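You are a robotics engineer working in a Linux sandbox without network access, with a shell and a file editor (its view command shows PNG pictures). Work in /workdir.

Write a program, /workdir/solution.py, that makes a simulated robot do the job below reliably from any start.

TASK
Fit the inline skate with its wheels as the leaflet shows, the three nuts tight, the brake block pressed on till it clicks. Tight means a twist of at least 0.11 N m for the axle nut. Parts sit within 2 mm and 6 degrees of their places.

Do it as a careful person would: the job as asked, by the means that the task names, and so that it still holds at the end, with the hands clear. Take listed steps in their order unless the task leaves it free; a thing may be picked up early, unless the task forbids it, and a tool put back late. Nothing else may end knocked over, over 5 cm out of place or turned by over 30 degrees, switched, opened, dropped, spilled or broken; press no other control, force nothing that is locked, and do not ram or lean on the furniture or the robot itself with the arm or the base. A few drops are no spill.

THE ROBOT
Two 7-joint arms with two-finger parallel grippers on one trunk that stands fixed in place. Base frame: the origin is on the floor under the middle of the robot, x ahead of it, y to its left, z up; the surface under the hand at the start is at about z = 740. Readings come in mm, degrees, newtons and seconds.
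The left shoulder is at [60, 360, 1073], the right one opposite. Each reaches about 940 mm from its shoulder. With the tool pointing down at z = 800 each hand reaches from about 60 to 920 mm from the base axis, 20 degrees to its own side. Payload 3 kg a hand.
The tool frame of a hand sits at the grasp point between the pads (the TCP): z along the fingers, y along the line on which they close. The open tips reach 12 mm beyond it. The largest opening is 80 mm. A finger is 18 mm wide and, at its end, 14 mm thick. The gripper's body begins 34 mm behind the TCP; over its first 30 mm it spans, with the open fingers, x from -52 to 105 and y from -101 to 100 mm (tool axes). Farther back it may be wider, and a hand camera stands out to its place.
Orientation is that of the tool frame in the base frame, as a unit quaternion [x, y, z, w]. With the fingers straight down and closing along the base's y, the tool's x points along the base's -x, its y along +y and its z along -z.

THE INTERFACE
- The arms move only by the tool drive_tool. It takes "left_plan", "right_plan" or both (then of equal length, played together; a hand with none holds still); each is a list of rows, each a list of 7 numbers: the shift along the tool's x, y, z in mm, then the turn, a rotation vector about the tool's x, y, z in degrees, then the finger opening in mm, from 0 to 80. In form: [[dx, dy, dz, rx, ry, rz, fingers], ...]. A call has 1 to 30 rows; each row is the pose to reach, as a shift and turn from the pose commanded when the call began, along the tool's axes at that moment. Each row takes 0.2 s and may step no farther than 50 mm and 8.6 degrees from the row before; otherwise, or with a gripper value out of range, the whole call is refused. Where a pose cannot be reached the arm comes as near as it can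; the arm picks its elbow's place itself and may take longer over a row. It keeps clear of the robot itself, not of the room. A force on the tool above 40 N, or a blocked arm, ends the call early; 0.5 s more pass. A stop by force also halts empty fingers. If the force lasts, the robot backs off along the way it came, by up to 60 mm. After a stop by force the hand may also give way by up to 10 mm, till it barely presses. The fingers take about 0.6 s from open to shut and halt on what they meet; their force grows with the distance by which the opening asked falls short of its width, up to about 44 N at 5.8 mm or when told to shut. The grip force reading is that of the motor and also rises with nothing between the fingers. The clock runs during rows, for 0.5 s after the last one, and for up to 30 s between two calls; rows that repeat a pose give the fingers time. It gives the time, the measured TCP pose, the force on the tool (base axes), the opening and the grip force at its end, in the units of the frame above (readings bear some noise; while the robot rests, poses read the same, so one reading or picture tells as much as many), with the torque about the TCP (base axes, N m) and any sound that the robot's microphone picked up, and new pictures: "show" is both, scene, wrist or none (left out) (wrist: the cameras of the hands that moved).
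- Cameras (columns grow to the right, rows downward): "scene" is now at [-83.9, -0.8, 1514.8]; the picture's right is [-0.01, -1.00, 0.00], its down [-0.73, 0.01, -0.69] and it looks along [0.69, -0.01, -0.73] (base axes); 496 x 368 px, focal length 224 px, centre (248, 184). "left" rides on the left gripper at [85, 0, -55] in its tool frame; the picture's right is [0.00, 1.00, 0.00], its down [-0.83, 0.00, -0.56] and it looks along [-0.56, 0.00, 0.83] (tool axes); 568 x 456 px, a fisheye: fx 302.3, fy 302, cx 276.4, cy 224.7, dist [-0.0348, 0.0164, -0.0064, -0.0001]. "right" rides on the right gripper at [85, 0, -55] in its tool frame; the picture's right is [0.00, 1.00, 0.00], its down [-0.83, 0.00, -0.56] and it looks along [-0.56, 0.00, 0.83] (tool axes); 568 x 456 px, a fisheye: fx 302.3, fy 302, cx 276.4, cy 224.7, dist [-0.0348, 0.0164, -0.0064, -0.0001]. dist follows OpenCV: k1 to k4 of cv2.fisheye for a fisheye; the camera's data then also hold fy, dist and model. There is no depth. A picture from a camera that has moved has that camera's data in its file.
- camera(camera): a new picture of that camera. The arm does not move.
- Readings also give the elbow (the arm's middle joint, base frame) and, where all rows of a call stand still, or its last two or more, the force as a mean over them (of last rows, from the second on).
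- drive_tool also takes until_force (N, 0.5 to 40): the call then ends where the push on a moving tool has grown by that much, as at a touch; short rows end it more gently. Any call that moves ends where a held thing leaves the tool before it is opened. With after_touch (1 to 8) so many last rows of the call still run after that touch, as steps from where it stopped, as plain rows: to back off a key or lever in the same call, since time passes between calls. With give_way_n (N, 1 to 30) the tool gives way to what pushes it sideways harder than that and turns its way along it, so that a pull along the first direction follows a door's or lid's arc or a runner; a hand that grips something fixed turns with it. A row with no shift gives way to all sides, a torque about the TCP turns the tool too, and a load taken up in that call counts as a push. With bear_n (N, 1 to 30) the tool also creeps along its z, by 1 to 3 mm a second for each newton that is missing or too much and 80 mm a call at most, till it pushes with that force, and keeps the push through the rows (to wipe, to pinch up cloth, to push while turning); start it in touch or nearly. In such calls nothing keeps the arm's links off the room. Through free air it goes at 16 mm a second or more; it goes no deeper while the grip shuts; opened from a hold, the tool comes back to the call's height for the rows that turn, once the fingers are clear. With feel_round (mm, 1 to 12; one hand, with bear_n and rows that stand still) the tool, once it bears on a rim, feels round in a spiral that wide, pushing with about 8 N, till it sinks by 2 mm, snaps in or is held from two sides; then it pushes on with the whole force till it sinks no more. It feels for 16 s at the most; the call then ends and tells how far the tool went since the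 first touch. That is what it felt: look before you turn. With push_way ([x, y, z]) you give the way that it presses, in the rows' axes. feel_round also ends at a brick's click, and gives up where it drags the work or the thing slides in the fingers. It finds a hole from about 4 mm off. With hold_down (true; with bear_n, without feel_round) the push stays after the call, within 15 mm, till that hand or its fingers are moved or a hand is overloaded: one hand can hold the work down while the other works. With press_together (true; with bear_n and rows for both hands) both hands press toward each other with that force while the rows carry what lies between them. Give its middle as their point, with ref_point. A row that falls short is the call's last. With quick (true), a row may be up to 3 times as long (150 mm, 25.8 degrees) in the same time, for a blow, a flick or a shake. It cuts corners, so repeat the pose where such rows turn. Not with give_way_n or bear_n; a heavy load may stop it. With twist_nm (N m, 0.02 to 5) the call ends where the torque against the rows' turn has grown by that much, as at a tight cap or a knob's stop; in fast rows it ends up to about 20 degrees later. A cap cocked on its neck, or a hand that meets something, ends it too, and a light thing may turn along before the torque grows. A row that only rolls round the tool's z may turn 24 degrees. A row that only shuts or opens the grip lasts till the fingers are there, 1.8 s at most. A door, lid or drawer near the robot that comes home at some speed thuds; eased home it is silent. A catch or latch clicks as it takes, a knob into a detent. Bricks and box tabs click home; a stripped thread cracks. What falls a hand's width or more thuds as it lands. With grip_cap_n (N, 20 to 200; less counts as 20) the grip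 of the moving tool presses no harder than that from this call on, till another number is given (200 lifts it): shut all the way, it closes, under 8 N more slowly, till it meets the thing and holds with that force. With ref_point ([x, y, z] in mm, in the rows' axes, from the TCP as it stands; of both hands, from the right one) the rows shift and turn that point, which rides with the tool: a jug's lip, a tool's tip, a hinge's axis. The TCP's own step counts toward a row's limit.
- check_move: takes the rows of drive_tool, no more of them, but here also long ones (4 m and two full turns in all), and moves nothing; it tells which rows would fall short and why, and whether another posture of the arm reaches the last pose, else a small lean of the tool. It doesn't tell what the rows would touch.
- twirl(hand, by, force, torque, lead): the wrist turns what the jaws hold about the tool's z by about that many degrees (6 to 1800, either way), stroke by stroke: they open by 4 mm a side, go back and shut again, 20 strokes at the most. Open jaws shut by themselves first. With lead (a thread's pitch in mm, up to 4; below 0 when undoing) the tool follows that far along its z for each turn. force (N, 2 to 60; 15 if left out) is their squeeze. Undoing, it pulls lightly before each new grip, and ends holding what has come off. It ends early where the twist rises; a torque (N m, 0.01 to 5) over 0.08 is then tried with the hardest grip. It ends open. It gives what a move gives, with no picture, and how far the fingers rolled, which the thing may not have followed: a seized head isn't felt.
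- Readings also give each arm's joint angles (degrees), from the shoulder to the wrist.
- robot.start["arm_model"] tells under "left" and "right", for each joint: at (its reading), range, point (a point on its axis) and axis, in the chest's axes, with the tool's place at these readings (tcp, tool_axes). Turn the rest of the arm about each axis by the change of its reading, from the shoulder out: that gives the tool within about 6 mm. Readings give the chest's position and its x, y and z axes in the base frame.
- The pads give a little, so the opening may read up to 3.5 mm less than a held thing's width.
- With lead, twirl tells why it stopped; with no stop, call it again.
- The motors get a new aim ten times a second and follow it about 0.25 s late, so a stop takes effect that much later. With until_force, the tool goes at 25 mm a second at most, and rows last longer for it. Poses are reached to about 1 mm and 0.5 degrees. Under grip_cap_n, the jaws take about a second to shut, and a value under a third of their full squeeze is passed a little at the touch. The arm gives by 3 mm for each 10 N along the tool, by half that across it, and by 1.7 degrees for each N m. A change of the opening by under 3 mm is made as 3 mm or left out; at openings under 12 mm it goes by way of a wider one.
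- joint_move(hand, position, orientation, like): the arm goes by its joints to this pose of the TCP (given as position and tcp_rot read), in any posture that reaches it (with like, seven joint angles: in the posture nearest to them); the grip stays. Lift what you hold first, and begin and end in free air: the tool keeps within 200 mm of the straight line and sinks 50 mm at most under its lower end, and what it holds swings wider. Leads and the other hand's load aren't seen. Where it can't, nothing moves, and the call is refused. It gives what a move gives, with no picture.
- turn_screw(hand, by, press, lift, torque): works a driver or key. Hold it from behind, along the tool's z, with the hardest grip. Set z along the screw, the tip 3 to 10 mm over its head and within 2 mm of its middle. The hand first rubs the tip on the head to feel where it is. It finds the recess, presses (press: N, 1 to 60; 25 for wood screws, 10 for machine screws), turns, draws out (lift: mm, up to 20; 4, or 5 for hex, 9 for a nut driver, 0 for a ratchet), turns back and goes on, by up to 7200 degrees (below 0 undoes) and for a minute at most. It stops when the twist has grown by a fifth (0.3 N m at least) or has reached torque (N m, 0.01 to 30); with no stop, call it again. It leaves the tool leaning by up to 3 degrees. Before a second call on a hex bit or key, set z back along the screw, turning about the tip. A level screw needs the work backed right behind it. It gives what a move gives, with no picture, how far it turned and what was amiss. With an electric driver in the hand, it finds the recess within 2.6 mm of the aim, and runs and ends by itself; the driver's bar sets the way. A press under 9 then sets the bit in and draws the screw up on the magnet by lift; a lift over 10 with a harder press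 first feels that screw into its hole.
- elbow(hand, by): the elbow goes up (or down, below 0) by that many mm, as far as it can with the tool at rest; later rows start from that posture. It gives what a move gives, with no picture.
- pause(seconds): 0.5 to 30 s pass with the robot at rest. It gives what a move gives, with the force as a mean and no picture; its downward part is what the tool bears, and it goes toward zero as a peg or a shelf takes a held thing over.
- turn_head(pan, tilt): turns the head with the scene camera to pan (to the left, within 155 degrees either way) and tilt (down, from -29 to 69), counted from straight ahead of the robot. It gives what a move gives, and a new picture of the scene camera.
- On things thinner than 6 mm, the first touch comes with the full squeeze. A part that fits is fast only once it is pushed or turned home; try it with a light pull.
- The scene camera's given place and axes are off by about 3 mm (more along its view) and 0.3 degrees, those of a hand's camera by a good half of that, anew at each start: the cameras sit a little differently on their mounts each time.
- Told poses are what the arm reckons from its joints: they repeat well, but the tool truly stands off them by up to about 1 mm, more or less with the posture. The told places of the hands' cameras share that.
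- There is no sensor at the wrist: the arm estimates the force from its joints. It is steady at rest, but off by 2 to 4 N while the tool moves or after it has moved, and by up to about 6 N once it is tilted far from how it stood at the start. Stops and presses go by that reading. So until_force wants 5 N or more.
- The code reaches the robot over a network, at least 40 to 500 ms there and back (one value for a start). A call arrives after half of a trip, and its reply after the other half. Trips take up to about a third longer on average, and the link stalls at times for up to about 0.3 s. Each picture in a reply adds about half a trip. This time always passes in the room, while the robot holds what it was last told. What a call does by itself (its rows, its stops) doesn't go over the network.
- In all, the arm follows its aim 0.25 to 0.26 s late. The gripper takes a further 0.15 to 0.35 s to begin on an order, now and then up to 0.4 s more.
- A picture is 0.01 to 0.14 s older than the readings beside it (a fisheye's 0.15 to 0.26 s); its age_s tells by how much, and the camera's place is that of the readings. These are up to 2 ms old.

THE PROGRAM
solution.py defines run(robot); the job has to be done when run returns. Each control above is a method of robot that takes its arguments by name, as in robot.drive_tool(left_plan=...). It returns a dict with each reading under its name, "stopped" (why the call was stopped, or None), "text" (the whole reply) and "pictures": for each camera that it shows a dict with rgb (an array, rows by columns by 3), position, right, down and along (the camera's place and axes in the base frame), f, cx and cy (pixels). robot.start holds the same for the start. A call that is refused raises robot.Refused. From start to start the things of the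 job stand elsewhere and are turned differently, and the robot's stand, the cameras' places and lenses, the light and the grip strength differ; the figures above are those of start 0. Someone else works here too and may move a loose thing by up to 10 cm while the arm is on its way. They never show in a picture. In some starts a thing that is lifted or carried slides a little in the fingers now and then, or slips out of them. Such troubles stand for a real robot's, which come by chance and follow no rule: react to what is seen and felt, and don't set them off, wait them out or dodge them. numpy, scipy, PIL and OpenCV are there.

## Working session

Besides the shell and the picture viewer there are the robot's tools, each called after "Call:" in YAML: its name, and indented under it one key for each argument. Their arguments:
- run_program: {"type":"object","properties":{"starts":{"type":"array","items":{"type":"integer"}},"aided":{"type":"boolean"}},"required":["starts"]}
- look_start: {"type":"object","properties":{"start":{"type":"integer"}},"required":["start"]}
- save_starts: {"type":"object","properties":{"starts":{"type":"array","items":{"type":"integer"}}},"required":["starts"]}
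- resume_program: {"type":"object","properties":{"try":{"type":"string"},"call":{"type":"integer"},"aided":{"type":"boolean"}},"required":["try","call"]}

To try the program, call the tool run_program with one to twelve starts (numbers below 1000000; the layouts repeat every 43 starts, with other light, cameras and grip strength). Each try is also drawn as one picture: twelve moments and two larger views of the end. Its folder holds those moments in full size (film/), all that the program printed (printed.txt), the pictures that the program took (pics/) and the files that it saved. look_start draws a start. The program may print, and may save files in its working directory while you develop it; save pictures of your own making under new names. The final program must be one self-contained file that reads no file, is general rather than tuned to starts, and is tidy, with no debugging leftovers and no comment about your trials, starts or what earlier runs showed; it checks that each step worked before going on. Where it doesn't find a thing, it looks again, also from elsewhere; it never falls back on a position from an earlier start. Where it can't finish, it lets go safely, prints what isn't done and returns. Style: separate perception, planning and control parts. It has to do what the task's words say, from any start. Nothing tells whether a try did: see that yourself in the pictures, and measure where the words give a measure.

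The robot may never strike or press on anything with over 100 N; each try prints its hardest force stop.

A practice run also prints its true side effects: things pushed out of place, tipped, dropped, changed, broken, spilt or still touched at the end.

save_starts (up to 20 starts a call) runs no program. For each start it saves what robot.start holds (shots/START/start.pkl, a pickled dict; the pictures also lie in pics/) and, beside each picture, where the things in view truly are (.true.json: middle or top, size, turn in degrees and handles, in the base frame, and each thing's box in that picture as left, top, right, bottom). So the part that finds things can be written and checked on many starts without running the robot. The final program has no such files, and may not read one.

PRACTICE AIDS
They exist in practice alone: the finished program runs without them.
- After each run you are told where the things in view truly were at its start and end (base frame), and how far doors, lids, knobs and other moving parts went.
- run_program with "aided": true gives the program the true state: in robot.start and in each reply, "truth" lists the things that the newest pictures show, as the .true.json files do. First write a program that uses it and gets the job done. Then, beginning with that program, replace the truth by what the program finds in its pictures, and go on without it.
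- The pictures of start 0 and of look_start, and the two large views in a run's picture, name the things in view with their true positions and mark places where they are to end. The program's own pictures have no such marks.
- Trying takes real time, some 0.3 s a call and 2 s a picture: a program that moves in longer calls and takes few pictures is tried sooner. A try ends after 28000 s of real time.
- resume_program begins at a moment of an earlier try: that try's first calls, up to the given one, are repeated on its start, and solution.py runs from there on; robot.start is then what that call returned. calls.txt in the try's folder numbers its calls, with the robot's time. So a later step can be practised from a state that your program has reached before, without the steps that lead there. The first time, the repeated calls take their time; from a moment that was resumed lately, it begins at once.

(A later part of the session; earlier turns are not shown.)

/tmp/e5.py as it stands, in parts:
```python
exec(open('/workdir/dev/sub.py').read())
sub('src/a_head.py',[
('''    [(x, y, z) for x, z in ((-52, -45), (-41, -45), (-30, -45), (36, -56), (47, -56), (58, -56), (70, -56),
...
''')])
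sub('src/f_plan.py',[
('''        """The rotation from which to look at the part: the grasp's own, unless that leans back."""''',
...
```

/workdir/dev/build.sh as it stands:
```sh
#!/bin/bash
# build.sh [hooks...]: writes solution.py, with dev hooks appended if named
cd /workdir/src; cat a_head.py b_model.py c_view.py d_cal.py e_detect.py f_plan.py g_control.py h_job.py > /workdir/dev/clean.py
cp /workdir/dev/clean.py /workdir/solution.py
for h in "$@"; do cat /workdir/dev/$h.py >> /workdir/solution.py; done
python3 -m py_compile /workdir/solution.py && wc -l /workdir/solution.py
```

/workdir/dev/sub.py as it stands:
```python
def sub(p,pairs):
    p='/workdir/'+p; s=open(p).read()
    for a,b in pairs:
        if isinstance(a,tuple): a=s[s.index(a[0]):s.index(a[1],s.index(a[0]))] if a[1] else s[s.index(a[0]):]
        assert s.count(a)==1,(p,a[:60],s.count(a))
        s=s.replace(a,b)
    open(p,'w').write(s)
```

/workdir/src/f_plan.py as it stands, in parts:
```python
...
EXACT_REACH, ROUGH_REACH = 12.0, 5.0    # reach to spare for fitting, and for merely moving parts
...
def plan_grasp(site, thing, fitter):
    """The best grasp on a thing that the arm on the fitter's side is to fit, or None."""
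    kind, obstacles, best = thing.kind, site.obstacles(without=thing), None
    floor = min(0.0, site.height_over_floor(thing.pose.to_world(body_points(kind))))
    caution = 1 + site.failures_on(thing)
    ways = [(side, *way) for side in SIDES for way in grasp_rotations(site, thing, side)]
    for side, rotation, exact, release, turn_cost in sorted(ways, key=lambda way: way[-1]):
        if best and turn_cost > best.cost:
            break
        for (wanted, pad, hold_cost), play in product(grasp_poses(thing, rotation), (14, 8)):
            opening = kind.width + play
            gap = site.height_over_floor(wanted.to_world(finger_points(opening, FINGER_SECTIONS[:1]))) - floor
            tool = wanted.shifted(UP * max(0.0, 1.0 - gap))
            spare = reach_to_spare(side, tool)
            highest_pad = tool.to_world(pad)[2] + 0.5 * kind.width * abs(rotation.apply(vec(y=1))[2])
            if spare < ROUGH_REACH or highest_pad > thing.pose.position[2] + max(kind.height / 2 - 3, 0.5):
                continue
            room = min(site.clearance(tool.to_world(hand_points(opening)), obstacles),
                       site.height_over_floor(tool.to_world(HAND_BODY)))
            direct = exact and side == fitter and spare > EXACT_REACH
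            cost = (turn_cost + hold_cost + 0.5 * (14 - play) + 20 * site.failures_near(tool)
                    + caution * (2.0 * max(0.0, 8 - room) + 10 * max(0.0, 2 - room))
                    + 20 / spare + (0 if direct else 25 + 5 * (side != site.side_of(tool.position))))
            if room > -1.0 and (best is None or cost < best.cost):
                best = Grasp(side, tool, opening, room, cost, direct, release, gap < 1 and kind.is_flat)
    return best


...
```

```bash
cd /workdir && sed -i "s#sub('src/a_head.py'#sub('src/b_model.py'#" /tmp/e5.py && grep -l HAND_BODY src/*.py | head -2; cat >> /tmp/e5.py <<'EOF'
sub('src/f_plan.py',[
('''            direct = exact and side == fitter and spare > EXACT_REACH
''','''            direct = exact and pad[0] == 0 and side == fitter and spare > EXACT_REACH
''')])
EOF
python3 /tmp/e5.py; dev/build.sh; python3 dev/lint.py; sed -n '/    def fit(self/,/each.done.append/p' solution.py; timeout 500 python3 /tmp/t2.py | tail -8; diff <(grep -A3 '^SKATE = ' dev/src_041/b_model.py) <(grep -A3 '^SKATE = ' src/b_model.py)
```

```text
src/b_model.py
src/f_plan.py
1879 /workdir/solution.py
    def fit(self, step, post):
        """Does one step of the leaflet on one post, and checks it."""
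        fitter = choose_fitter(self.site, step.kind, post)
        arm, height, trouble, let_go_at = self.arms[fitter], None, None, None
        for _ in range(7):
            try:
                if trouble:
                    self.recover(trouble, fitter)
                    height = None if let_go_at is None else self.find_on_post(self.use(fitter), step, post)
                    if height is None:
                        self.search(step.kind, arm, let_go_at)
                    trouble = None
                if height is None:
                    if step is not PLATE_STEP:
                        self.sight_post(self.use(fitter), post)
                    self.fetch(step.kind, fitter)
                    height = self.thread(arm, step, post)
                if height is None:
                    self.set_down(arm, 0.0, fitter)
                    continue
                if step is NUT_STEP:
                    self.screw_down(arm, post, height)
                elif step.tight or height - step.seat > SEATED:
                    self.push_home(arm, step, post, height)
                break
            except Interrupted as interruption:
                if not trouble:
                    let_go_at = None if arm.load else arm.tool.position
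                trouble = interruption
        else:
            raise Unfinished(f'the {step.name} does not go onto the {post.name}')
        self.to_fit[step.kind] -= 1
        for each in self.site.axles if step is PLATE_STEP else [post]:
            each.done.append(step)
327 wheel [('right', np.float64(2.8), 90, 0, np.True_), ('right', np.float64(1.5), 45, 0, np.True_)]
330 wheel [('right', np.float64(3.4), 60, 0, np.True_), ('right', np.float64(2.5), -30, 0, np.True_)]
179 2
3c3
<          (136, 205, -112, -75, 88), (136, 178, -132, -112, 72))
---
>          (136, 205, -112, -75, 88), (136, 178, -128, -112, 72))
```

```bash
cd /workdir && dev/build.sh && python3 dev/lint.py; cmp solution.py dev/clean.py && cp -r src dev/src_045 && cp solution.py dev/clean_045.py; grep -n -E 'open\(|truth|pickle|_S\[' solution.py | head; md5sum solution.py
```

```text
1879 /workdir/solution.py
0a242e48465d5dad47632c40819eee87  solution.py
```

Call:
run_program:
  starts: [32,33,34,35,36,37,38,39,40,41,42,488]

```text
start 32: the program ran to its end; ended at 1413 s after 781 calls; force stops 1, the hardest at 40 N; side effects: none; picture: runs/045_start32/film.png
truly, at the start (base frame, mm): wheel bearing middle [495.0, 125.0, 763.0], turned -90.0 degrees; wheel bearing middle [555.0, 125.0, 763.0], turned -90.0 degrees; bearing spacer middle [615.0, 125.0, 765.0], turned -90.0 degrees; skate wheel middle [475.0, -295.0, 764.0], turned 76.0 degrees; axle washer middle [675.0, 125.0, 765.0], turned -90.0 degrees; wheel bearing middle [495.0, 190.0, 763.0], turned -90.0 degrees; wheel bearing middle [555.0, 190.0, 763.0], turned -90.0 degrees; bearing spacer middle [615.0, 190.0, 765.0], turned -90.0 degrees; skate wheel middle [697.0, -503.0, 764.0], turned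 51.0 degrees; axle washer middle [675.0, 190.0, 765.0], turned -90.0 degrees; wheel bearing middle [495.0, 255.0, 763.0], turned -90.0 degrees; wheel bearing middle [555.0, 255.0, 763.0], turned -90.0 degrees; bearing spacer middle [615.0, 255.0, 765.0], turned -90.0 degrees; skate wheel middle [596.0, -499.0, 764.0], turned 87.0 degrees; axle washer middle [675.0, 255.0, 765.0], turned -90.0 degrees; frame plate middle [495.0, -90.0, 764.0], turned -90.0 degrees
truly, at the end (base frame, mm): skate wheel middle [596.0, -102.0, 802.0], turned 76.0 degrees; axle washer middle [597.0, -22.0, 819.0], turned -136.0 degrees; skate wheel middle [597.0, -22.0, 802.0], turned 50.0 degrees; axle washer middle [596.0, -102.0, 819.0], turned -92.0 degrees; skate wheel middle [596.0, -181.0, 802.0], turned 87.0 degrees; axle washer middle [596.0, -182.0, 819.0], turned -67.0 degrees; frame plate middle [597.0, -102.0, 816.0], turned -90.0 degrees; axle nut middle [597.0, -21.0, 829.0], turned 3.0 degrees; axle nut middle [596.0, -181.0, 829.0], turned 94.0 degrees; axle nut middle [596.0, -101.0, 829.0], turned 21.0 degrees; brake block middle [593.0, 37.0, 803.0], turned 70.0 degrees; blue football shirt middle [816.0, 450.0, 782.0], its own corners (two of the hem, then the upper outer ends) [[752.0, 457.0, 746.0], [831.0, 474.0, 745.0], [844.0, 376.0, 770.0], [761.0, 501.0, 745.0]], the middle of its top edge [909.0, 390.0, 746.0], 15% lying open
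The skate is fitted.

start 33: the program ran to its end; ended at 943 s after 592 calls; force stops 0; side effects: none; picture: runs/045_start33/film.png
truly, at the start (base frame, mm): wheel bearing middle [495.0, 175.0, 763.0], turned -90.0 degrees; wheel bearing middle [555.0, 175.0, 763.0], turned -90.0 degrees; bearing spacer middle [615.0, 175.0, 765.0], turned -90.0 degrees; skate wheel middle [655.0, -245.0, 764.0], turned -90.0 degrees; axle washer middle [675.0, 175.0, 765.0], turned -90.0 degrees; wheel bearing middle [495.0, 240.0, 763.0], turned -90.0 degrees; wheel bearing middle [555.0, 240.0, 763.0], turned -90.0 degrees; bearing spacer middle [615.0, 240.0, 765.0], turned -90.0 degrees; skate wheel middle [745.0, -319.0, 764.0], turned 9.0 degrees; axle washer middle [675.0, 240.0, 765.0], turned -90.0 degrees; wheel bearing middle [495.0, 305.0, 763.0], turned -90.0 degrees; wheel bearing middle [555.0, 305.0, 763.0], turned -90.0 degrees; bearing spacer middle [615.0, 305.0, 765.0], turned -90.0 degrees; skate wheel middle [524.0, -283.0, 764.0], turned 74.0 degrees; axle washer middle [675.0, 305.0, 765.0], turned -90.0 degrees; frame plate middle [495.0, -40.0, 764.0], turned -90.0 degrees
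truly, at the end (base frame, mm): wheel bearing middle [597.0, 30.0, 811.0], turned -90.0 degrees; skate wheel middle [597.0, -130.0, 802.0], turned -132.0 degrees; axle washer middle [675.0, 175.0, 765.0], turned -90.0 degrees; wheel bearing middle [597.0, -130.0, 811.0], turned -101.0 degrees; skate wheel middle [596.0, 30.0, 802.0], turned -41.0 degrees; axle washer middle [675.0, 240.0, 765.0], turned -90.0 degrees; wheel bearing middle [597.0, -50.0, 811.0], turned -90.0 degrees; skate wheel middle [596.0, -51.0, 802.0], turned 32.0 degrees; axle washer middle [675.0, 305.0, 765.0], turned -90.0 degrees; frame plate middle [614.0, -53.0, 818.0], turned -90.0 degrees; axle nut middle [475.0, -420.0, 760.0], turned 1.0 degrees; axle nut middle [626.0, -333.0, 760.0], turned -159.0 degrees; axle nut middle [693.0, -380.0, 760.0], turned 99.0 degrees; brake block middle [740.0, -431.0, 764.0], turned 75.0 degrees; blue football shirt middle [816.0, 500.0, 782.0], its own corners (two of the hem, then the upper outer ends) [[752.0, 508.0, 746.0], [831.0, 525.0, 745.0], [844.0, 427.0, 770.0], [761.0, 551.0, 745.0]], the middle of its top edge [908.0, 440.0, 746.0], 15% lying open
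Trying again, as the wheel slipped out of the right hand
Trying again, as the wheel slipped out of the right hand
Trying again, as the bearing slipped out of the left hand
Trying again, as the plate slipped out of the right hand
Stopped, as no plate is to be found within reach.
Not done: plate on the middle axle, washer on the middle axle, washer on the toe axle, washer on the heel axle, nut on the middle axle, nut on the toe axle, nut on the heel axle, brake block on the brake stud.

start 34: the program ran to its end; ended at 1377 s after 751 calls; force stops 0; side effects: none; picture: runs/045_start34/film.png
truly, at the start (base frame, mm): wheel bearing middle [545.0, 175.0, 763.0], turned -90.0 degrees; wheel bearing middle [605.0, 175.0, 763.0], turned -90.0 degrees; bearing spacer middle [665.0, 175.0, 765.0], turned -90.0 degrees; skate wheel middle [746.0, -230.0, 764.0], turned 30.0 degrees; axle washer middle [725.0, 175.0, 765.0], turned -90.0 degrees; wheel bearing middle [545.0, 240.0, 763.0], turned -90.0 degrees; wheel bearing middle [605.0, 240.0, 763.0], turned -90.0 degrees; bearing spacer middle [665.0, 240.0, 765.0], turned -90.0 degrees; skate wheel middle [627.0, -337.0, 764.0], turned -73.0 degrees; axle washer middle [725.0, 240.0, 765.0], turned -90.0 degrees; wheel bearing middle [545.0, 305.0, 763.0], turned -90.0 degrees; wheel bearing middle [605.0, 305.0, 763.0], turned -90.0 degrees; bearing spacer middle [665.0, 305.0, 765.0], turned -90.0 degrees; skate wheel middle [739.0, -374.0, 764.0], turned 36.0 degrees; axle washer middle [725.0, 305.0, 765.0], turned -90.0 degrees; frame plate middle [545.0, -40.0, 764.0], turned -90.0 degrees
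truly, at the end (base frame, mm): skate wheel middle [647.0, 30.0, 802.0], turned -45.0 degrees; axle washer middle [648.0, 30.0, 819.0], turned -135.0 degrees; skate wheel middle [647.0, -50.0, 802.0], turned -74.0 degrees; axle washer middle [647.0, -50.0, 819.0], turned -90.0 degrees; skate wheel middle [646.0, -130.0, 802.0], turned 36.0 degrees; frame plate middle [647.0, -50.0, 816.0], turned -90.0 degrees; axle nut middle [647.0, -49.0, 829.0], turned 180.0 degrees; axle nut middle [646.0, -129.0, 829.0], turned 124.0 degrees; axle nut middle [647.0, 31.0, 829.0], turned -107.0 degrees; brake block middle [643.0, 89.0, 804.0], turned 53.0 degrees
The skate is fitted.

start 35: the program ran to its end; ended at 1303 s after 701 calls; force stops 0; side effects: none; picture: runs/045_start35/film.png
truly, at the start (base frame, mm): wheel bearing middle [545.0, 225.0, 763.0], turned -90.0 degrees; wheel bearing middle [605.0, 225.0, 763.0], turned -90.0 degrees; bearing spacer middle [665.0, 225.0, 765.0], turned -90.0 degrees; skate wheel middle [510.0, -397.0, 764.0], turned 174.0 degrees; axle washer middle [725.0, 225.0, 765.0], turned -90.0 degrees; wheel bearing middle [545.0, 290.0, 763.0], turned -90.0 degrees; wheel bearing middle [605.0, 290.0, 763.0], turned -90.0 degrees; bearing spacer middle [665.0, 290.0, 765.0], turned -90.0 degrees; skate wheel middle [789.0, -383.0, 764.0], turned 26.0 degrees; axle washer middle [725.0, 290.0, 765.0], turned -90.0 degrees; wheel bearing middle [545.0, 355.0, 763.0], turned -90.0 degrees; wheel bearing middle [605.0, 355.0, 763.0], turned -90.0 degrees; bearing spacer middle [665.0, 355.0, 765.0], turned -90.0 degrees; skate wheel middle [663.0, -350.0, 764.0], turned 173.0 degrees; axle washer middle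 [725.0, 355.0, 765.0], turned -90.0 degrees; frame plate middle [545.0, 10.0, 764.0], turned -90.0 degrees
truly, at the end (base frame, mm): skate wheel middle [646.0, -1.0, 802.0], turned 171.0 degrees; axle washer middle [646.0, 79.0, 819.0], turned -135.0 degrees; skate wheel middle [646.0, -81.0, 802.0], turned 27.0 degrees; axle washer middle [646.0, -1.0, 819.0], turned -89.0 degrees; skate wheel middle [646.0, 79.0, 802.0], turned 159.0 degrees; frame plate middle [646.0, -2.0, 816.0], turned -90.0 degrees; axle nut middle [646.0, 79.0, 829.0], turned 179.0 degrees; axle nut middle [646.0, -81.0, 829.0], turned -105.0 degrees; axle nut middle [646.0, -1.0, 829.0], turned 89.0 degrees; brake block middle [642.0, 137.0, 803.0], turned 95.0 degrees
The skate is fitted.

start 36: the program ran to its end; ended at 1470 s after 712 calls; force stops 1, the hardest at 40 N; side effects: none; picture: runs/045_start36/film.png
truly, at the start (base frame, mm): wheel bearing middle [495.0, 175.0, 763.0], turned -90.0 degrees; wheel bearing middle [555.0, 175.0, 763.0], turned -90.0 degrees; bearing spacer middle [615.0, 175.0, 765.0], turned -90.0 degrees; skate wheel middle [638.0, -253.0, 764.0], turned -47.0 degrees; axle washer middle [675.0, 175.0, 765.0], turned -90.0 degrees; wheel bearing middle [495.0, 240.0, 763.0], turned -90.0 degrees; wheel bearing middle [555.0, 240.0, 763.0], turned -90.0 degrees; bearing spacer middle [615.0, 240.0, 765.0], turned -90.0 degrees; skate wheel middle [752.0, -442.0, 764.0], turned 36.0 degrees; axle washer middle [675.0, 240.0, 765.0], turned -90.0 degrees; wheel bearing middle [495.0, 305.0, 763.0], turned -90.0 degrees; wheel bearing middle [555.0, 305.0, 763.0], turned -90.0 degrees; bearing spacer middle [615.0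, 305.0, 765.0], turned -90.0 degrees; skate wheel middle [614.0, -446.0, 764.0], turned -149.0 degrees; axle washer middle [675.0, 305.0, 765.0], turned -90.0 degrees; frame plate middle [495.0, -40.0, 764.0], turned -90.0 degrees
truly, at the end (base frame, mm): skate wheel middle [595.0, 27.0, 802.0], turned 0.0 degrees; axle washer middle [595.0, 27.0, 819.0], turned -135.0 degrees; skate wheel middle [595.0, -132.0, 802.0], turned 35.0 degrees; axle washer middle [595.0, -53.0, 820.0], turned -90.0 degrees; skate wheel middle [595.0, -52.0, 802.0], turned -149.0 degrees; axle washer middle [595.0, -132.0, 820.0], turned -111.0 degrees; frame plate middle [596.0, -53.0, 816.0], turned -90.0 degrees; axle nut middle [596.0, -52.0, 829.0], turned 20.0 degrees; axle nut middle [596.0, -132.0, 829.0], turned 3.0 degrees; axle nut middle [595.0, 28.0, 829.0], turned -113.0 degrees; brake block middle [591.0, 86.0, 803.0], turned 99.0 degrees; blue football shirt middle [816.0, 500.0, 782.0], its own corners (two of the hem, then the upper outer ends) [[752.0, 508.0, 746.0], [831.0, 525.0, 745.0], [844.0, 427.0, 770.0], [761.0, 551.0, 745.0]], the middle of its top edge [908.0, 440.0, 746.0], 15% lying open
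The skate is fitted.

start 37: the program ran to its end; ended at 1308 s after 736 calls; force stops 0; side effects: none; picture: runs/045_start37/film.png
truly, at the start (base frame, mm): wheel bearing middle [545.0, 175.0, 763.0], turned -90.0 degrees; wheel bearing middle [605.0, 175.0, 763.0], turned -90.0 degrees; bearing spacer middle [665.0, 175.0, 765.0], turned -90.0 degrees; skate wheel middle [659.0, -223.0, 764.0], turned -48.0 degrees; axle washer middle [725.0, 175.0, 765.0], turned -90.0 degrees; wheel bearing middle [545.0, 240.0, 763.0], turned -90.0 degrees; wheel bearing middle [605.0, 240.0, 763.0], turned -90.0 degrees; bearing spacer middle [665.0, 240.0, 765.0], turned -90.0 degrees; skate wheel middle [803.0, -260.0, 764.0], turned -91.0 degrees; axle washer middle [725.0, 240.0, 765.0], turned -90.0 degrees; wheel bearing middle [545.0, 305.0, 763.0], turned -90.0 degrees; wheel bearing middle [605.0, 305.0, 763.0], turned -90.0 degrees; bearing spacer middle [665.0, 305.0, 765.0], turned -90.0 degrees; skate wheel middle [575.0, -466.0, 764.0], turned -133.0 degrees; axle washer middle [725.0, 305.0, 765.0], turned -90.0 degrees; frame plate middle [545.0, -40.0, 764.0], turned -90.0 degrees
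truly, at the end (base frame, mm): skate wheel middle [646.0, 27.0, 802.0], turned -107.0 degrees; axle washer middle [646.0, 27.0, 819.0], turned -135.0 degrees; skate wheel middle [645.0, -133.0, 802.0], turned -91.0 degrees; axle washer middle [646.0, -53.0, 819.0], turned -89.0 degrees; skate wheel middle [646.0, -53.0, 802.0], turned -132.0 degrees; axle washer middle [646.0, -133.0, 819.0], turned -114.0 degrees; frame plate middle [646.0, -54.0, 816.0], turned -90.0 degrees; axle nut middle [646.0, -53.0, 829.0], turned 38.0 degrees; axle nut middle [646.0, 27.0, 829.0], turned 147.0 degrees; axle nut middle [646.0, -133.0, 829.0], turned 12.0 degrees; brake block middle [642.0, 85.0, 803.0], turned 142.0 degrees
The skate is fitted.

start 38: the program ran to its end; ended at 2016 s after 919 calls; force stops 0; side effects: none; picture: runs/045_start38/film.png
truly, at the start (base frame, mm): wheel bearing middle [595.0, 175.0, 763.0], turned -90.0 degrees; wheel bearing middle [655.0, 175.0, 763.0], turned -90.0 degrees; bearing spacer middle [715.0, 175.0, 765.0], turned -90.0 degrees; skate wheel middle [808.0, -246.0, 764.0], turned -126.0 degrees; axle washer middle [775.0, 175.0, 765.0], turned -90.0 degrees; wheel bearing middle [595.0, 240.0, 763.0], turned -90.0 degrees; wheel bearing middle [655.0, 240.0, 763.0], turned -90.0 degrees; bearing spacer middle [715.0, 240.0, 765.0], turned -90.0 degrees; skate wheel middle [613.0, -404.0, 764.0], turned 149.0 degrees; axle washer middle [775.0, 240.0, 765.0], turned -90.0 degrees; wheel bearing middle [595.0, 305.0, 763.0], turned -90.0 degrees; wheel bearing middle [655.0, 305.0, 763.0], turned -90.0 degrees; bearing spacer middle [715.0, 305.0, 765.0], turned -90.0 degrees; skate wheel middle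 [702.0, -448.0, 764.0], turned -94.0 degrees; axle washer middle [775.0, 305.0, 765.0], turned -90.0 degrees; frame plate middle [595.0, -40.0, 764.0], turned -90.0 degrees
truly, at the end (base frame, mm): skate wheel middle [696.0, -130.0, 802.0], turned -110.0 degrees; axle washer middle [696.0, 29.0, 819.0], turned -133.0 degrees; skate wheel middle [696.0, 29.0, 802.0], turned 180.0 degrees; axle washer middle [696.0, -51.0, 819.0], turned -89.0 degrees; skate wheel middle [696.0, -50.0, 802.0], turned -94.0 degrees; axle washer middle [696.0, -131.0, 820.0], turned -113.0 degrees; frame plate middle [697.0, -51.0, 816.0], turned -90.0 degrees; axle nut middle [696.0, 30.0, 829.0], turned 36.0 degrees; axle nut middle [696.0, -130.0, 829.0], turned -125.0 degrees; axle nut middle [696.0, -50.0, 829.0], turned -35.0 degrees; brake block middle [692.0, 88.0, 803.0], turned -90.0 degrees
The skate is fitted.

start 39: the program ran to its end; ended at 1707 s after 732 calls; force stops 0; side effects: none; picture: runs/045_start39/film.png
truly, at the start (base frame, mm): wheel bearing middle [545.0, 225.0, 763.0], turned -90.0 degrees; wheel bearing middle [605.0, 225.0, 763.0], turned -90.0 degrees; bearing spacer middle [665.0, 225.0, 765.0], turned -90.0 degrees; skate wheel middle [733.0, -172.0, 764.0], turned -178.0 degrees; axle washer middle [725.0, 225.0, 765.0], turned -90.0 degrees; wheel bearing middle [545.0, 290.0, 763.0], turned -90.0 degrees; wheel bearing middle [605.0, 290.0, 763.0], turned -90.0 degrees; bearing spacer middle [665.0, 290.0, 765.0], turned -90.0 degrees; skate wheel middle [650.0, -280.0, 764.0], turned 108.0 degrees; axle washer middle [725.0, 290.0, 765.0], turned -90.0 degrees; wheel bearing middle [545.0, 355.0, 763.0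], turned -90.0 degrees; wheel bearing middle [605.0, 355.0, 763.0], turned -90.0 degrees; bearing spacer middle [665.0, 355.0, 765.0], turned -90.0 degrees; skate wheel middle [736.0, -414.0, 764.0], turned -155.0 degrees; axle washer middle [725.0, 355.0, 765.0], turned -90.0 degrees; frame plate middle [545.0, 10.0, 764.0], turned -90.0 degrees
truly, at the end (base frame, mm): skate wheel middle [646.0, 79.0, 802.0], turned 77.0 degrees; axle washer middle [647.0, 79.0, 819.0], turned -45.0 degrees; skate wheel middle [646.0, -1.0, 802.0], turned 106.0 degrees; axle washer middle [646.0, -1.0, 819.0], turned -89.0 degrees; skate wheel middle [646.0, -81.0, 802.0], turned -153.0 degrees; axle washer middle [646.0, -81.0, 820.0], turned -112.0 degrees; frame plate middle [647.0, 0.0, 816.0], turned -90.0 degrees; axle nut middle [646.0, -1.0, 829.0], turned 163.0 degrees; axle nut middle [647.0, 79.0, 829.0], turned 30.0 degrees; axle nut middle [646.0, -81.0, 829.0], turned -87.0 degrees; brake block middle [642.0, 137.0, 803.0], turned 50.0 degrees
The skate is fitted.

start 40: the program ran to its end; ended at 1291 s after 724 calls; force stops 0; side effects: none; picture: runs/045_start40/film.png
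truly, at the start (base frame, mm): wheel bearing middle [495.0, 225.0, 763.0], turned -90.0 degrees; wheel bearing middle [555.0, 225.0, 763.0], turned -90.0 degrees; bearing spacer middle [615.0, 225.0, 765.0], turned -90.0 degrees; skate wheel middle [461.0, -361.0, 764.0], turned 156.0 degrees; axle washer middle [675.0, 225.0, 765.0], turned -90.0 degrees; wheel bearing middle [495.0, 290.0, 763.0], turned -90.0 degrees; wheel bearing middle [555.0, 290.0, 763.0], turned -90.0 degrees; bearing spacer middle [615.0, 290.0, 765.0], turned -90.0 degrees; skate wheel middle [749.0, -218.0, 764.0], turned -29.0 degrees; axle washer middle [675.0, 290.0, 765.0], turned -90.0 degrees; wheel bearing middle [495.0, 355.0, 763.0], turned -90.0 degrees; wheel bearing middle [555.0, 355.0, 763.0], turned -90.0 degrees; bearing spacer middle [615.0, 355.0, 765.0], turned -90.0 degrees; skate wheel middle [698.0, -429.0, 764.0], turned -134.0 degrees; axle washer middle [675.0, 355.0, 765.0], turned -90.0 degrees; frame plate middle [495.0, 10.0, 764.0], turned -90.0 degrees
truly, at the end (base frame, mm): skate wheel middle [596.0, -3.0, 802.0], turned 157.0 degrees; axle washer middle [597.0, 77.0, 819.0], turned -135.0 degrees; skate wheel middle [597.0, 77.0, 802.0], turned -27.0 degrees; axle washer middle [597.0, -2.0, 819.0], turned -90.0 degrees; skate wheel middle [596.0, -83.0, 802.0], turned -136.0 degrees; axle washer middle [596.0, -82.0, 819.0], turned -116.0 degrees; frame plate middle [597.0, -3.0, 816.0], turned -90.0 degrees; axle nut middle [596.0, -2.0, 829.0], turned -1.0 degrees; axle nut middle [597.0, 78.0, 829.0], turned 15.0 degrees; axle nut middle [596.0, -82.0, 829.0], turned 20.0 degrees; brake block middle [593.0, 136.0, 803.0], turned -64.0 degrees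; blue football shirt middle [816.0, 550.0, 782.0], its own corners (two of the hem, then the upper outer ends) [[752.0, 558.0, 746.0], [831.0, 575.0, 745.0], [844.0, 477.0, 770.0], [760.0, 601.0, 745.0]], the middle of its top edge [908.0, 490.0, 746.0], 15% lying open
The skate is fitted.

start 41: the program ran to its end; ended at 1295 s after 767 calls; force stops 1, the hardest at 40 N; side effects: none; picture: runs/045_start41/film.png
truly, at the start (base frame, mm): wheel bearing middle [495.0, 125.0, 763.0], turned -90.0 degrees; wheel bearing middle [555.0, 125.0, 763.0], turned -90.0 degrees; bearing spacer middle [615.0, 125.0, 765.0], turned -90.0 degrees; skate wheel middle [497.0, -250.0, 764.0], turned -50.0 degrees; axle washer middle [675.0, 125.0, 765.0], turned -90.0 degrees; wheel bearing middle [495.0, 190.0, 763.0], turned -90.0 degrees; wheel bearing middle [555.0, 190.0, 763.0], turned -90.0 degrees; bearing spacer middle [615.0, 190.0, 765.0], turned -90.0 degrees; skate wheel middle [751.0, -341.0, 764.0], turned 35.0 degrees; axle washer middle [675.0, 190.0, 765.0], turned -90.0 degrees; wheel bearing middle [495.0, 255.0, 763.0], turned -90.0 degrees; wheel bearing middle [555.0, 255.0, 763.0], turned -90.0 degrees; bearing spacer middle [615.0, 255.0, 765.0], turned -90.0 degrees; skate wheel middle [706.0, -524.0, 764.0], turned -13.0 degrees; axle washer middle [675.0, 255.0, 765.0], turned -90.0 degrees; frame plate middle [495.0, -90.0, 764.0], turned -90.0 degrees
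truly, at the end (base frame, mm): skate wheel middle [596.0, -101.0, 802.0], turned -37.0 degrees; axle washer middle [596.0, -21.0, 819.0], turned -45.0 degrees; skate wheel middle [597.0, -22.0, 802.0], turned 35.0 degrees; axle washer middle [596.0, -102.0, 819.0], turned -88.0 degrees; skate wheel middle [596.0, -181.0, 802.0], turned -15.0 degrees; axle washer middle [596.0, -181.0, 819.0], turned -114.0 degrees; frame plate middle [596.0, -102.0, 816.0], turned -90.0 degrees; axle nut middle [597.0, -21.0, 829.0], turned 152.0 degrees; axle nut middle [596.0, -101.0, 829.0], turned -45.0 degrees; axle nut middle [596.0, -181.0, 829.0], turned 166.0 degrees; brake block middle [592.0, 37.0, 803.0], turned 89.0 degrees; blue football shirt middle [816.0, 450.0, 782.0], its own corners (two of the hem, then the upper outer ends) [[752.0, 458.0, 746.0], [831.0, 475.0, 745.0], [844.0, 377.0, 770.0], [761.0, 501.0, 745.0]], the middle of its top edge [908.0, 390.0, 746.0], 15% lying open
The skate is fitted.

start 42: the program ran to its end; ended at 1282 s after 712 calls; force stops 0; side effects: none; picture: runs/045_start42/film.png
truly, at the start (base frame, mm): wheel bearing middle [545.0, 225.0, 763.0], turned -90.0 degrees; wheel bearing middle [605.0, 225.0, 763.0], turned -90.0 degrees; bearing spacer middle [665.0, 225.0, 765.0], turned -90.0 degrees; skate wheel middle [820.0, -282.0, 764.0], turned 8.0 degrees; axle washer middle [725.0, 225.0, 765.0], turned -90.0 degrees; wheel bearing middle [545.0, 290.0, 763.0], turned -90.0 degrees; wheel bearing middle [605.0, 290.0, 763.0], turned -90.0 degrees; bearing spacer middle [665.0, 290.0, 765.0], turned -90.0 degrees; skate wheel middle [695.0, -301.0, 764.0], turned 178.0 degrees; axle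 washer middle [725.0, 290.0, 765.0], turned -90.0 degrees; wheel bearing middle [545.0, 355.0, 763.0], turned -90.0 degrees; wheel bearing middle [605.0, 355.0, 763.0], turned -90.0 degrees; bearing spacer middle [665.0, 355.0, 765.0], turned -90.0 degrees; skate wheel middle [617.0, -261.0, 764.0], turned 175.0 degrees; axle washer middle [725.0, 355.0, 765.0], turned -90.0 degrees; frame plate middle [545.0, 10.0, 764.0], turned -90.0 degrees
truly, at the end (base frame, mm): skate wheel middle [647.0, 78.0, 802.0], turned 9.0 degrees; axle washer middle [647.0, 78.0, 819.0], turned -134.0 degrees; skate wheel middle [646.0, -81.0, 802.0], turned -179.0 degrees; axle washer middle [646.0, -1.0, 819.0], turned -94.0 degrees; skate wheel middle [647.0, -1.0, 802.0], turned 172.0 degrees; axle washer middle [646.0, -81.0, 819.0], turned -106.0 degrees; frame plate middle [647.0, -2.0, 816.0], turned -90.0 degrees; axle nut middle [646.0, -1.0, 829.0], turned 93.0 degrees; axle nut middle [646.0, -81.0, 829.0], turned -121.0 degrees; axle nut middle [647.0, 79.0, 829.0], turned 108.0 degrees; brake block middle [642.0, 137.0, 803.0], turned -97.0 degrees
The skate is fitted.

start 488: the program ran to its end; ended at 1504 s after 792 calls; force stops 0; side effects: none; picture: runs/045_start488/film.png
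truly, at the start (base frame, mm): wheel bearing middle [545.0, 175.0, 763.0], turned -90.0 degrees; wheel bearing middle [605.0, 175.0, 763.0], turned -90.0 degrees; bearing spacer middle [665.0, 175.0, 765.0], turned -90.0 degrees; skate wheel middle [804.0, -215.0, 764.0], turned 179.0 degrees; axle washer middle [725.0, 175.0, 765.0], turned -90.0 degrees; wheel bearing middle [545.0, 240.0, 763.0], turned -90.0 degrees; wheel bearing middle [605.0, 240.0, 763.0], turned -90.0 degrees; bearing spacer middle [665.0, 240.0, 765.0], turned -90.0 degrees; skate wheel middle [618.0, -285.0, 764.0], turned 10.0 degrees; axle washer middle [725.0, 240.0, 765.0], turned -90.0 degrees; wheel bearing middle [545.0, 305.0, 763.0], turned -90.0 degrees; wheel bearing middle [605.0, 305.0, 763.0], turned -90.0 degrees; bearing spacer middle [665.0, 305.0, 765.0], turned -90.0 degrees; skate wheel middle [535.0, -457.0, 764.0], turned -155.0 degrees; axle washer middle [725.0, 305.0, 765.0], turned -90.0 degrees; frame plate middle [545.0, -40.0, 764.0], turned -90.0 degrees
truly, at the end (base frame, mm): skate wheel middle [646.0, -50.0, 802.0], turned 180.0 degrees; axle washer middle [647.0, 30.0, 819.0], turned -43.0 degrees; skate wheel middle [647.0, 29.0, 802.0], turned 10.0 degrees; axle washer middle [646.0, -50.0, 819.0], turned -91.0 degrees; skate wheel middle [646.0, -130.0, 802.0], turned -156.0 degrees; frame plate middle [647.0, -50.0, 816.0], turned -91.0 degrees; axle nut middle [647.0, 30.0, 829.0], turned -144.0 degrees; axle nut middle [646.0, -50.0, 829.0], turned -127.0 degrees; axle nut middle [646.0, -130.0, 829.0], turned 101.0 degrees; brake block middle [643.0, 88.0, 803.0], turned 116.0 degrees
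Trying again, as the spacer slipped out of the left hand
The skate is fitted.
```

```bash
cd /workdir && md5sum solution.py dev/clean_045.py && wc -l solution.py && python3 dev/lint.py; ls runs | tail -15; ls runs/045_start34 runs/045_start34/film; tail -20 runs/045_start34/printed.txt
```

```text
0a242e48465d5dad47632c40819eee87  solution.py
0a242e48465d5dad47632c40819eee87  dev/clean_045.py
1879 solution.py
043_start455
043_start458
044_start445
045_start32
045_start33
045_start34
045_start35
045_start36
045_start37
045_start38
045_start39
045_start40
045_start41
045_start42
045_start488
runs/045_start34:
calls.txt
film
film.png
pics
printed.txt
solution.py

runs/045_start34/film:
00_0s.png
01_48s.png
02_86s.png
03_145s.png
04_228s.png
05_317s.png
06_484s.png
07_630s.png
08_778s.png
09_974s.png
10_1141s.png
11_1377s.png
The skate is fitted.
```

View /workdir/runs/045_start34/film.png

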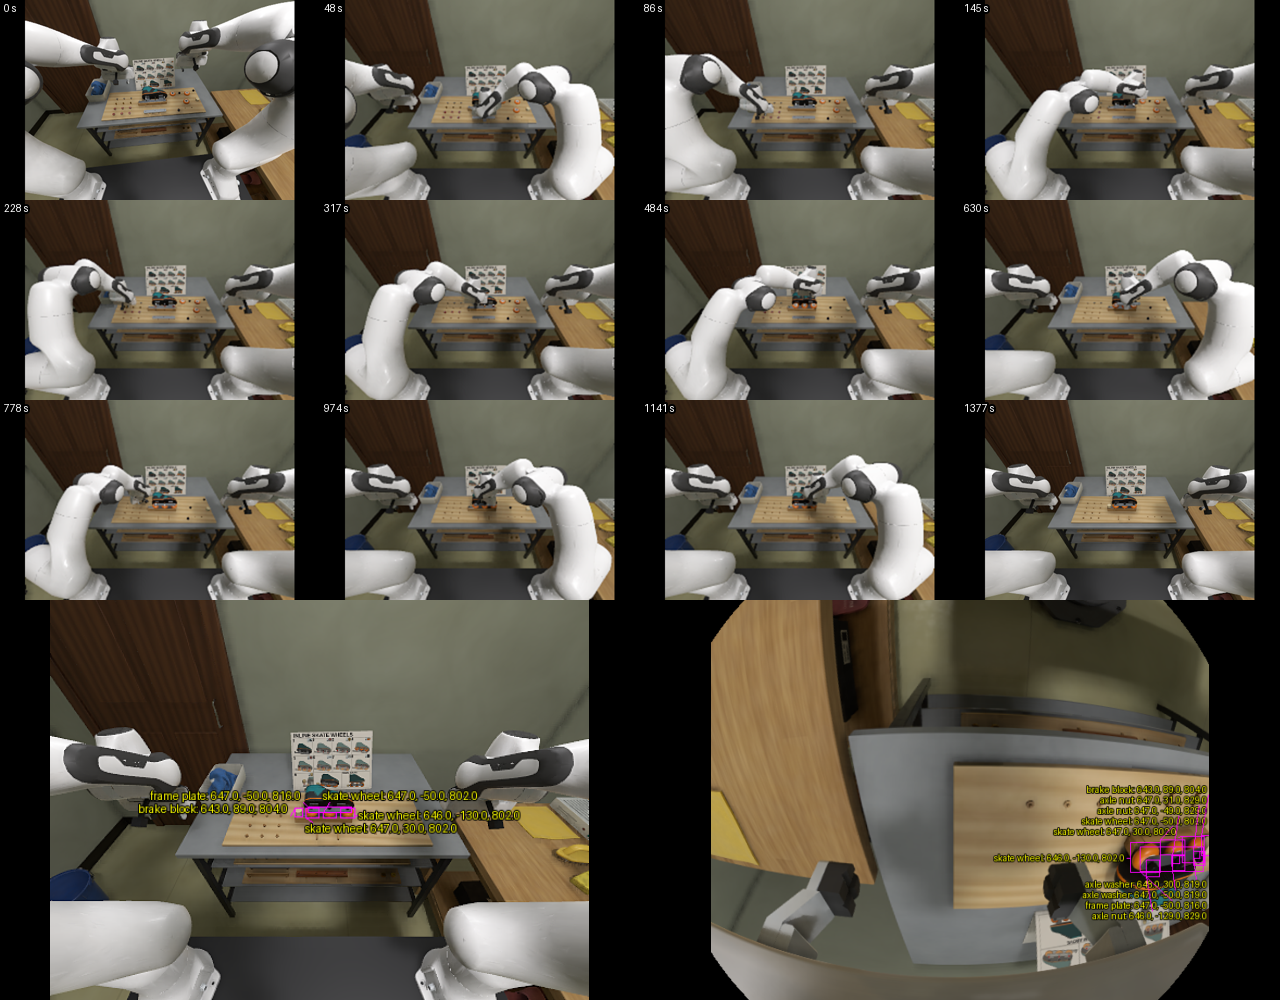

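```bash
cd /workdir && wc -l src/*.py && cat runs/045_start33/printed.txt && tail -60 runs/045_start33/calls.txt | cut -c1-200 && ls runs/045_start33/pics | tail -40
```

```text
  113 src/a_head.py
  153 src/b_model.py
  252 src/c_view.py
   34 src/d_cal.py
  173 src/e_detect.py
  458 src/f_plan.py
  179 src/g_control.py
  517 src/h_job.py
 1879 total
Trying again, as the wheel slipped out of the right hand
Trying again, as the wheel slipped out of the right hand
Trying again, as the bearing slipped out of the left hand
Trying again, as the plate slipped out of the right hand
Stopped, as no plate is to be found within reach.
Not done: plate on the middle axle, washer on the middle axle, washer on the toe axle, washer on the heel axle, nut on the middle axle, nut on the toe axle, nut on the heel axle, brake block on the brake stud.
533 845.2 s camera
534 847.2 s drive_tool
535 847.4 s camera
536 849.2 s drive_tool
537 849.4 s camera
538 856.2 s drive_tool
539 856.4 s camera
540 858.2 s drive_tool
541 858.4 s camera
542 860.4 s drive_tool
543 860.6 s camera
544 862.5 s drive_tool
545 862.7 s camera
546 864.7 s drive_tool
547 864.9 s camera
548 866.9 s drive_tool
549 867.1 s camera
550 874.9 s drive_tool
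551 877.1 s drive_tool
552 877.3 s camera
553 879.1 s drive_tool
554 879.3 s camera
555 881.3 s drive_tool
556 881.5 s camera
557 883.3 s drive_tool
558 883.5 s camera
559 889.8 s drive_tool
560 890.0 s camera
561 891.6 s drive_tool
562 891.8 s camera
563 893.8 s drive_tool
564 894.0 s camera
565 895.8 s drive_tool
566 896.0 s camera
567 898.0 s drive_tool
568 898.2 s camera
569 900.2 s drive_tool
570 900.5 s camera
571 908.2 s drive_tool
572 910.8 s drive_tool
573 911.1 s camera
574 912.9 s drive_tool
575 913.1 s camera
576 915.1 s drive_tool
577 915.3 s camera
578 917.2 s drive_tool
579 917.4 s camera
580 924.4 s drive_tool
581 924.6 s camera
582 926.2 s drive_tool
583 926.4 s camera
584 928.4 s drive_tool
585 928.6 s camera
586 930.5 s drive_tool
587 930.7 s camera
588 932.7 s drive_tool
589 932.9 s camera
590 935.0 s drive_tool
591 935.2 s camera
592 942.8 s drive_tool
606_right.json
606_right.png
608_right.json
608_right.png
610_right.json
610_right.png
612_right.json
612_right.png
614_right.json
614_right.png
616_right.json
616_right.png
618_right.json
618_right.png
620_right.json
620_right.png
622_right.json
622_right.png
624_right.json
624_right.png
628_left.json
628_left.png
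630_left.json
630_left.png
632_left.json
632_left.png
634_left.json
634_left.png
636_left.json
636_left.png
638_left.json
638_left.png
640_left.json
640_left.png
642_left.json
642_left.png
644_left.json
644_left.png
646_left.json
646_left.png
```

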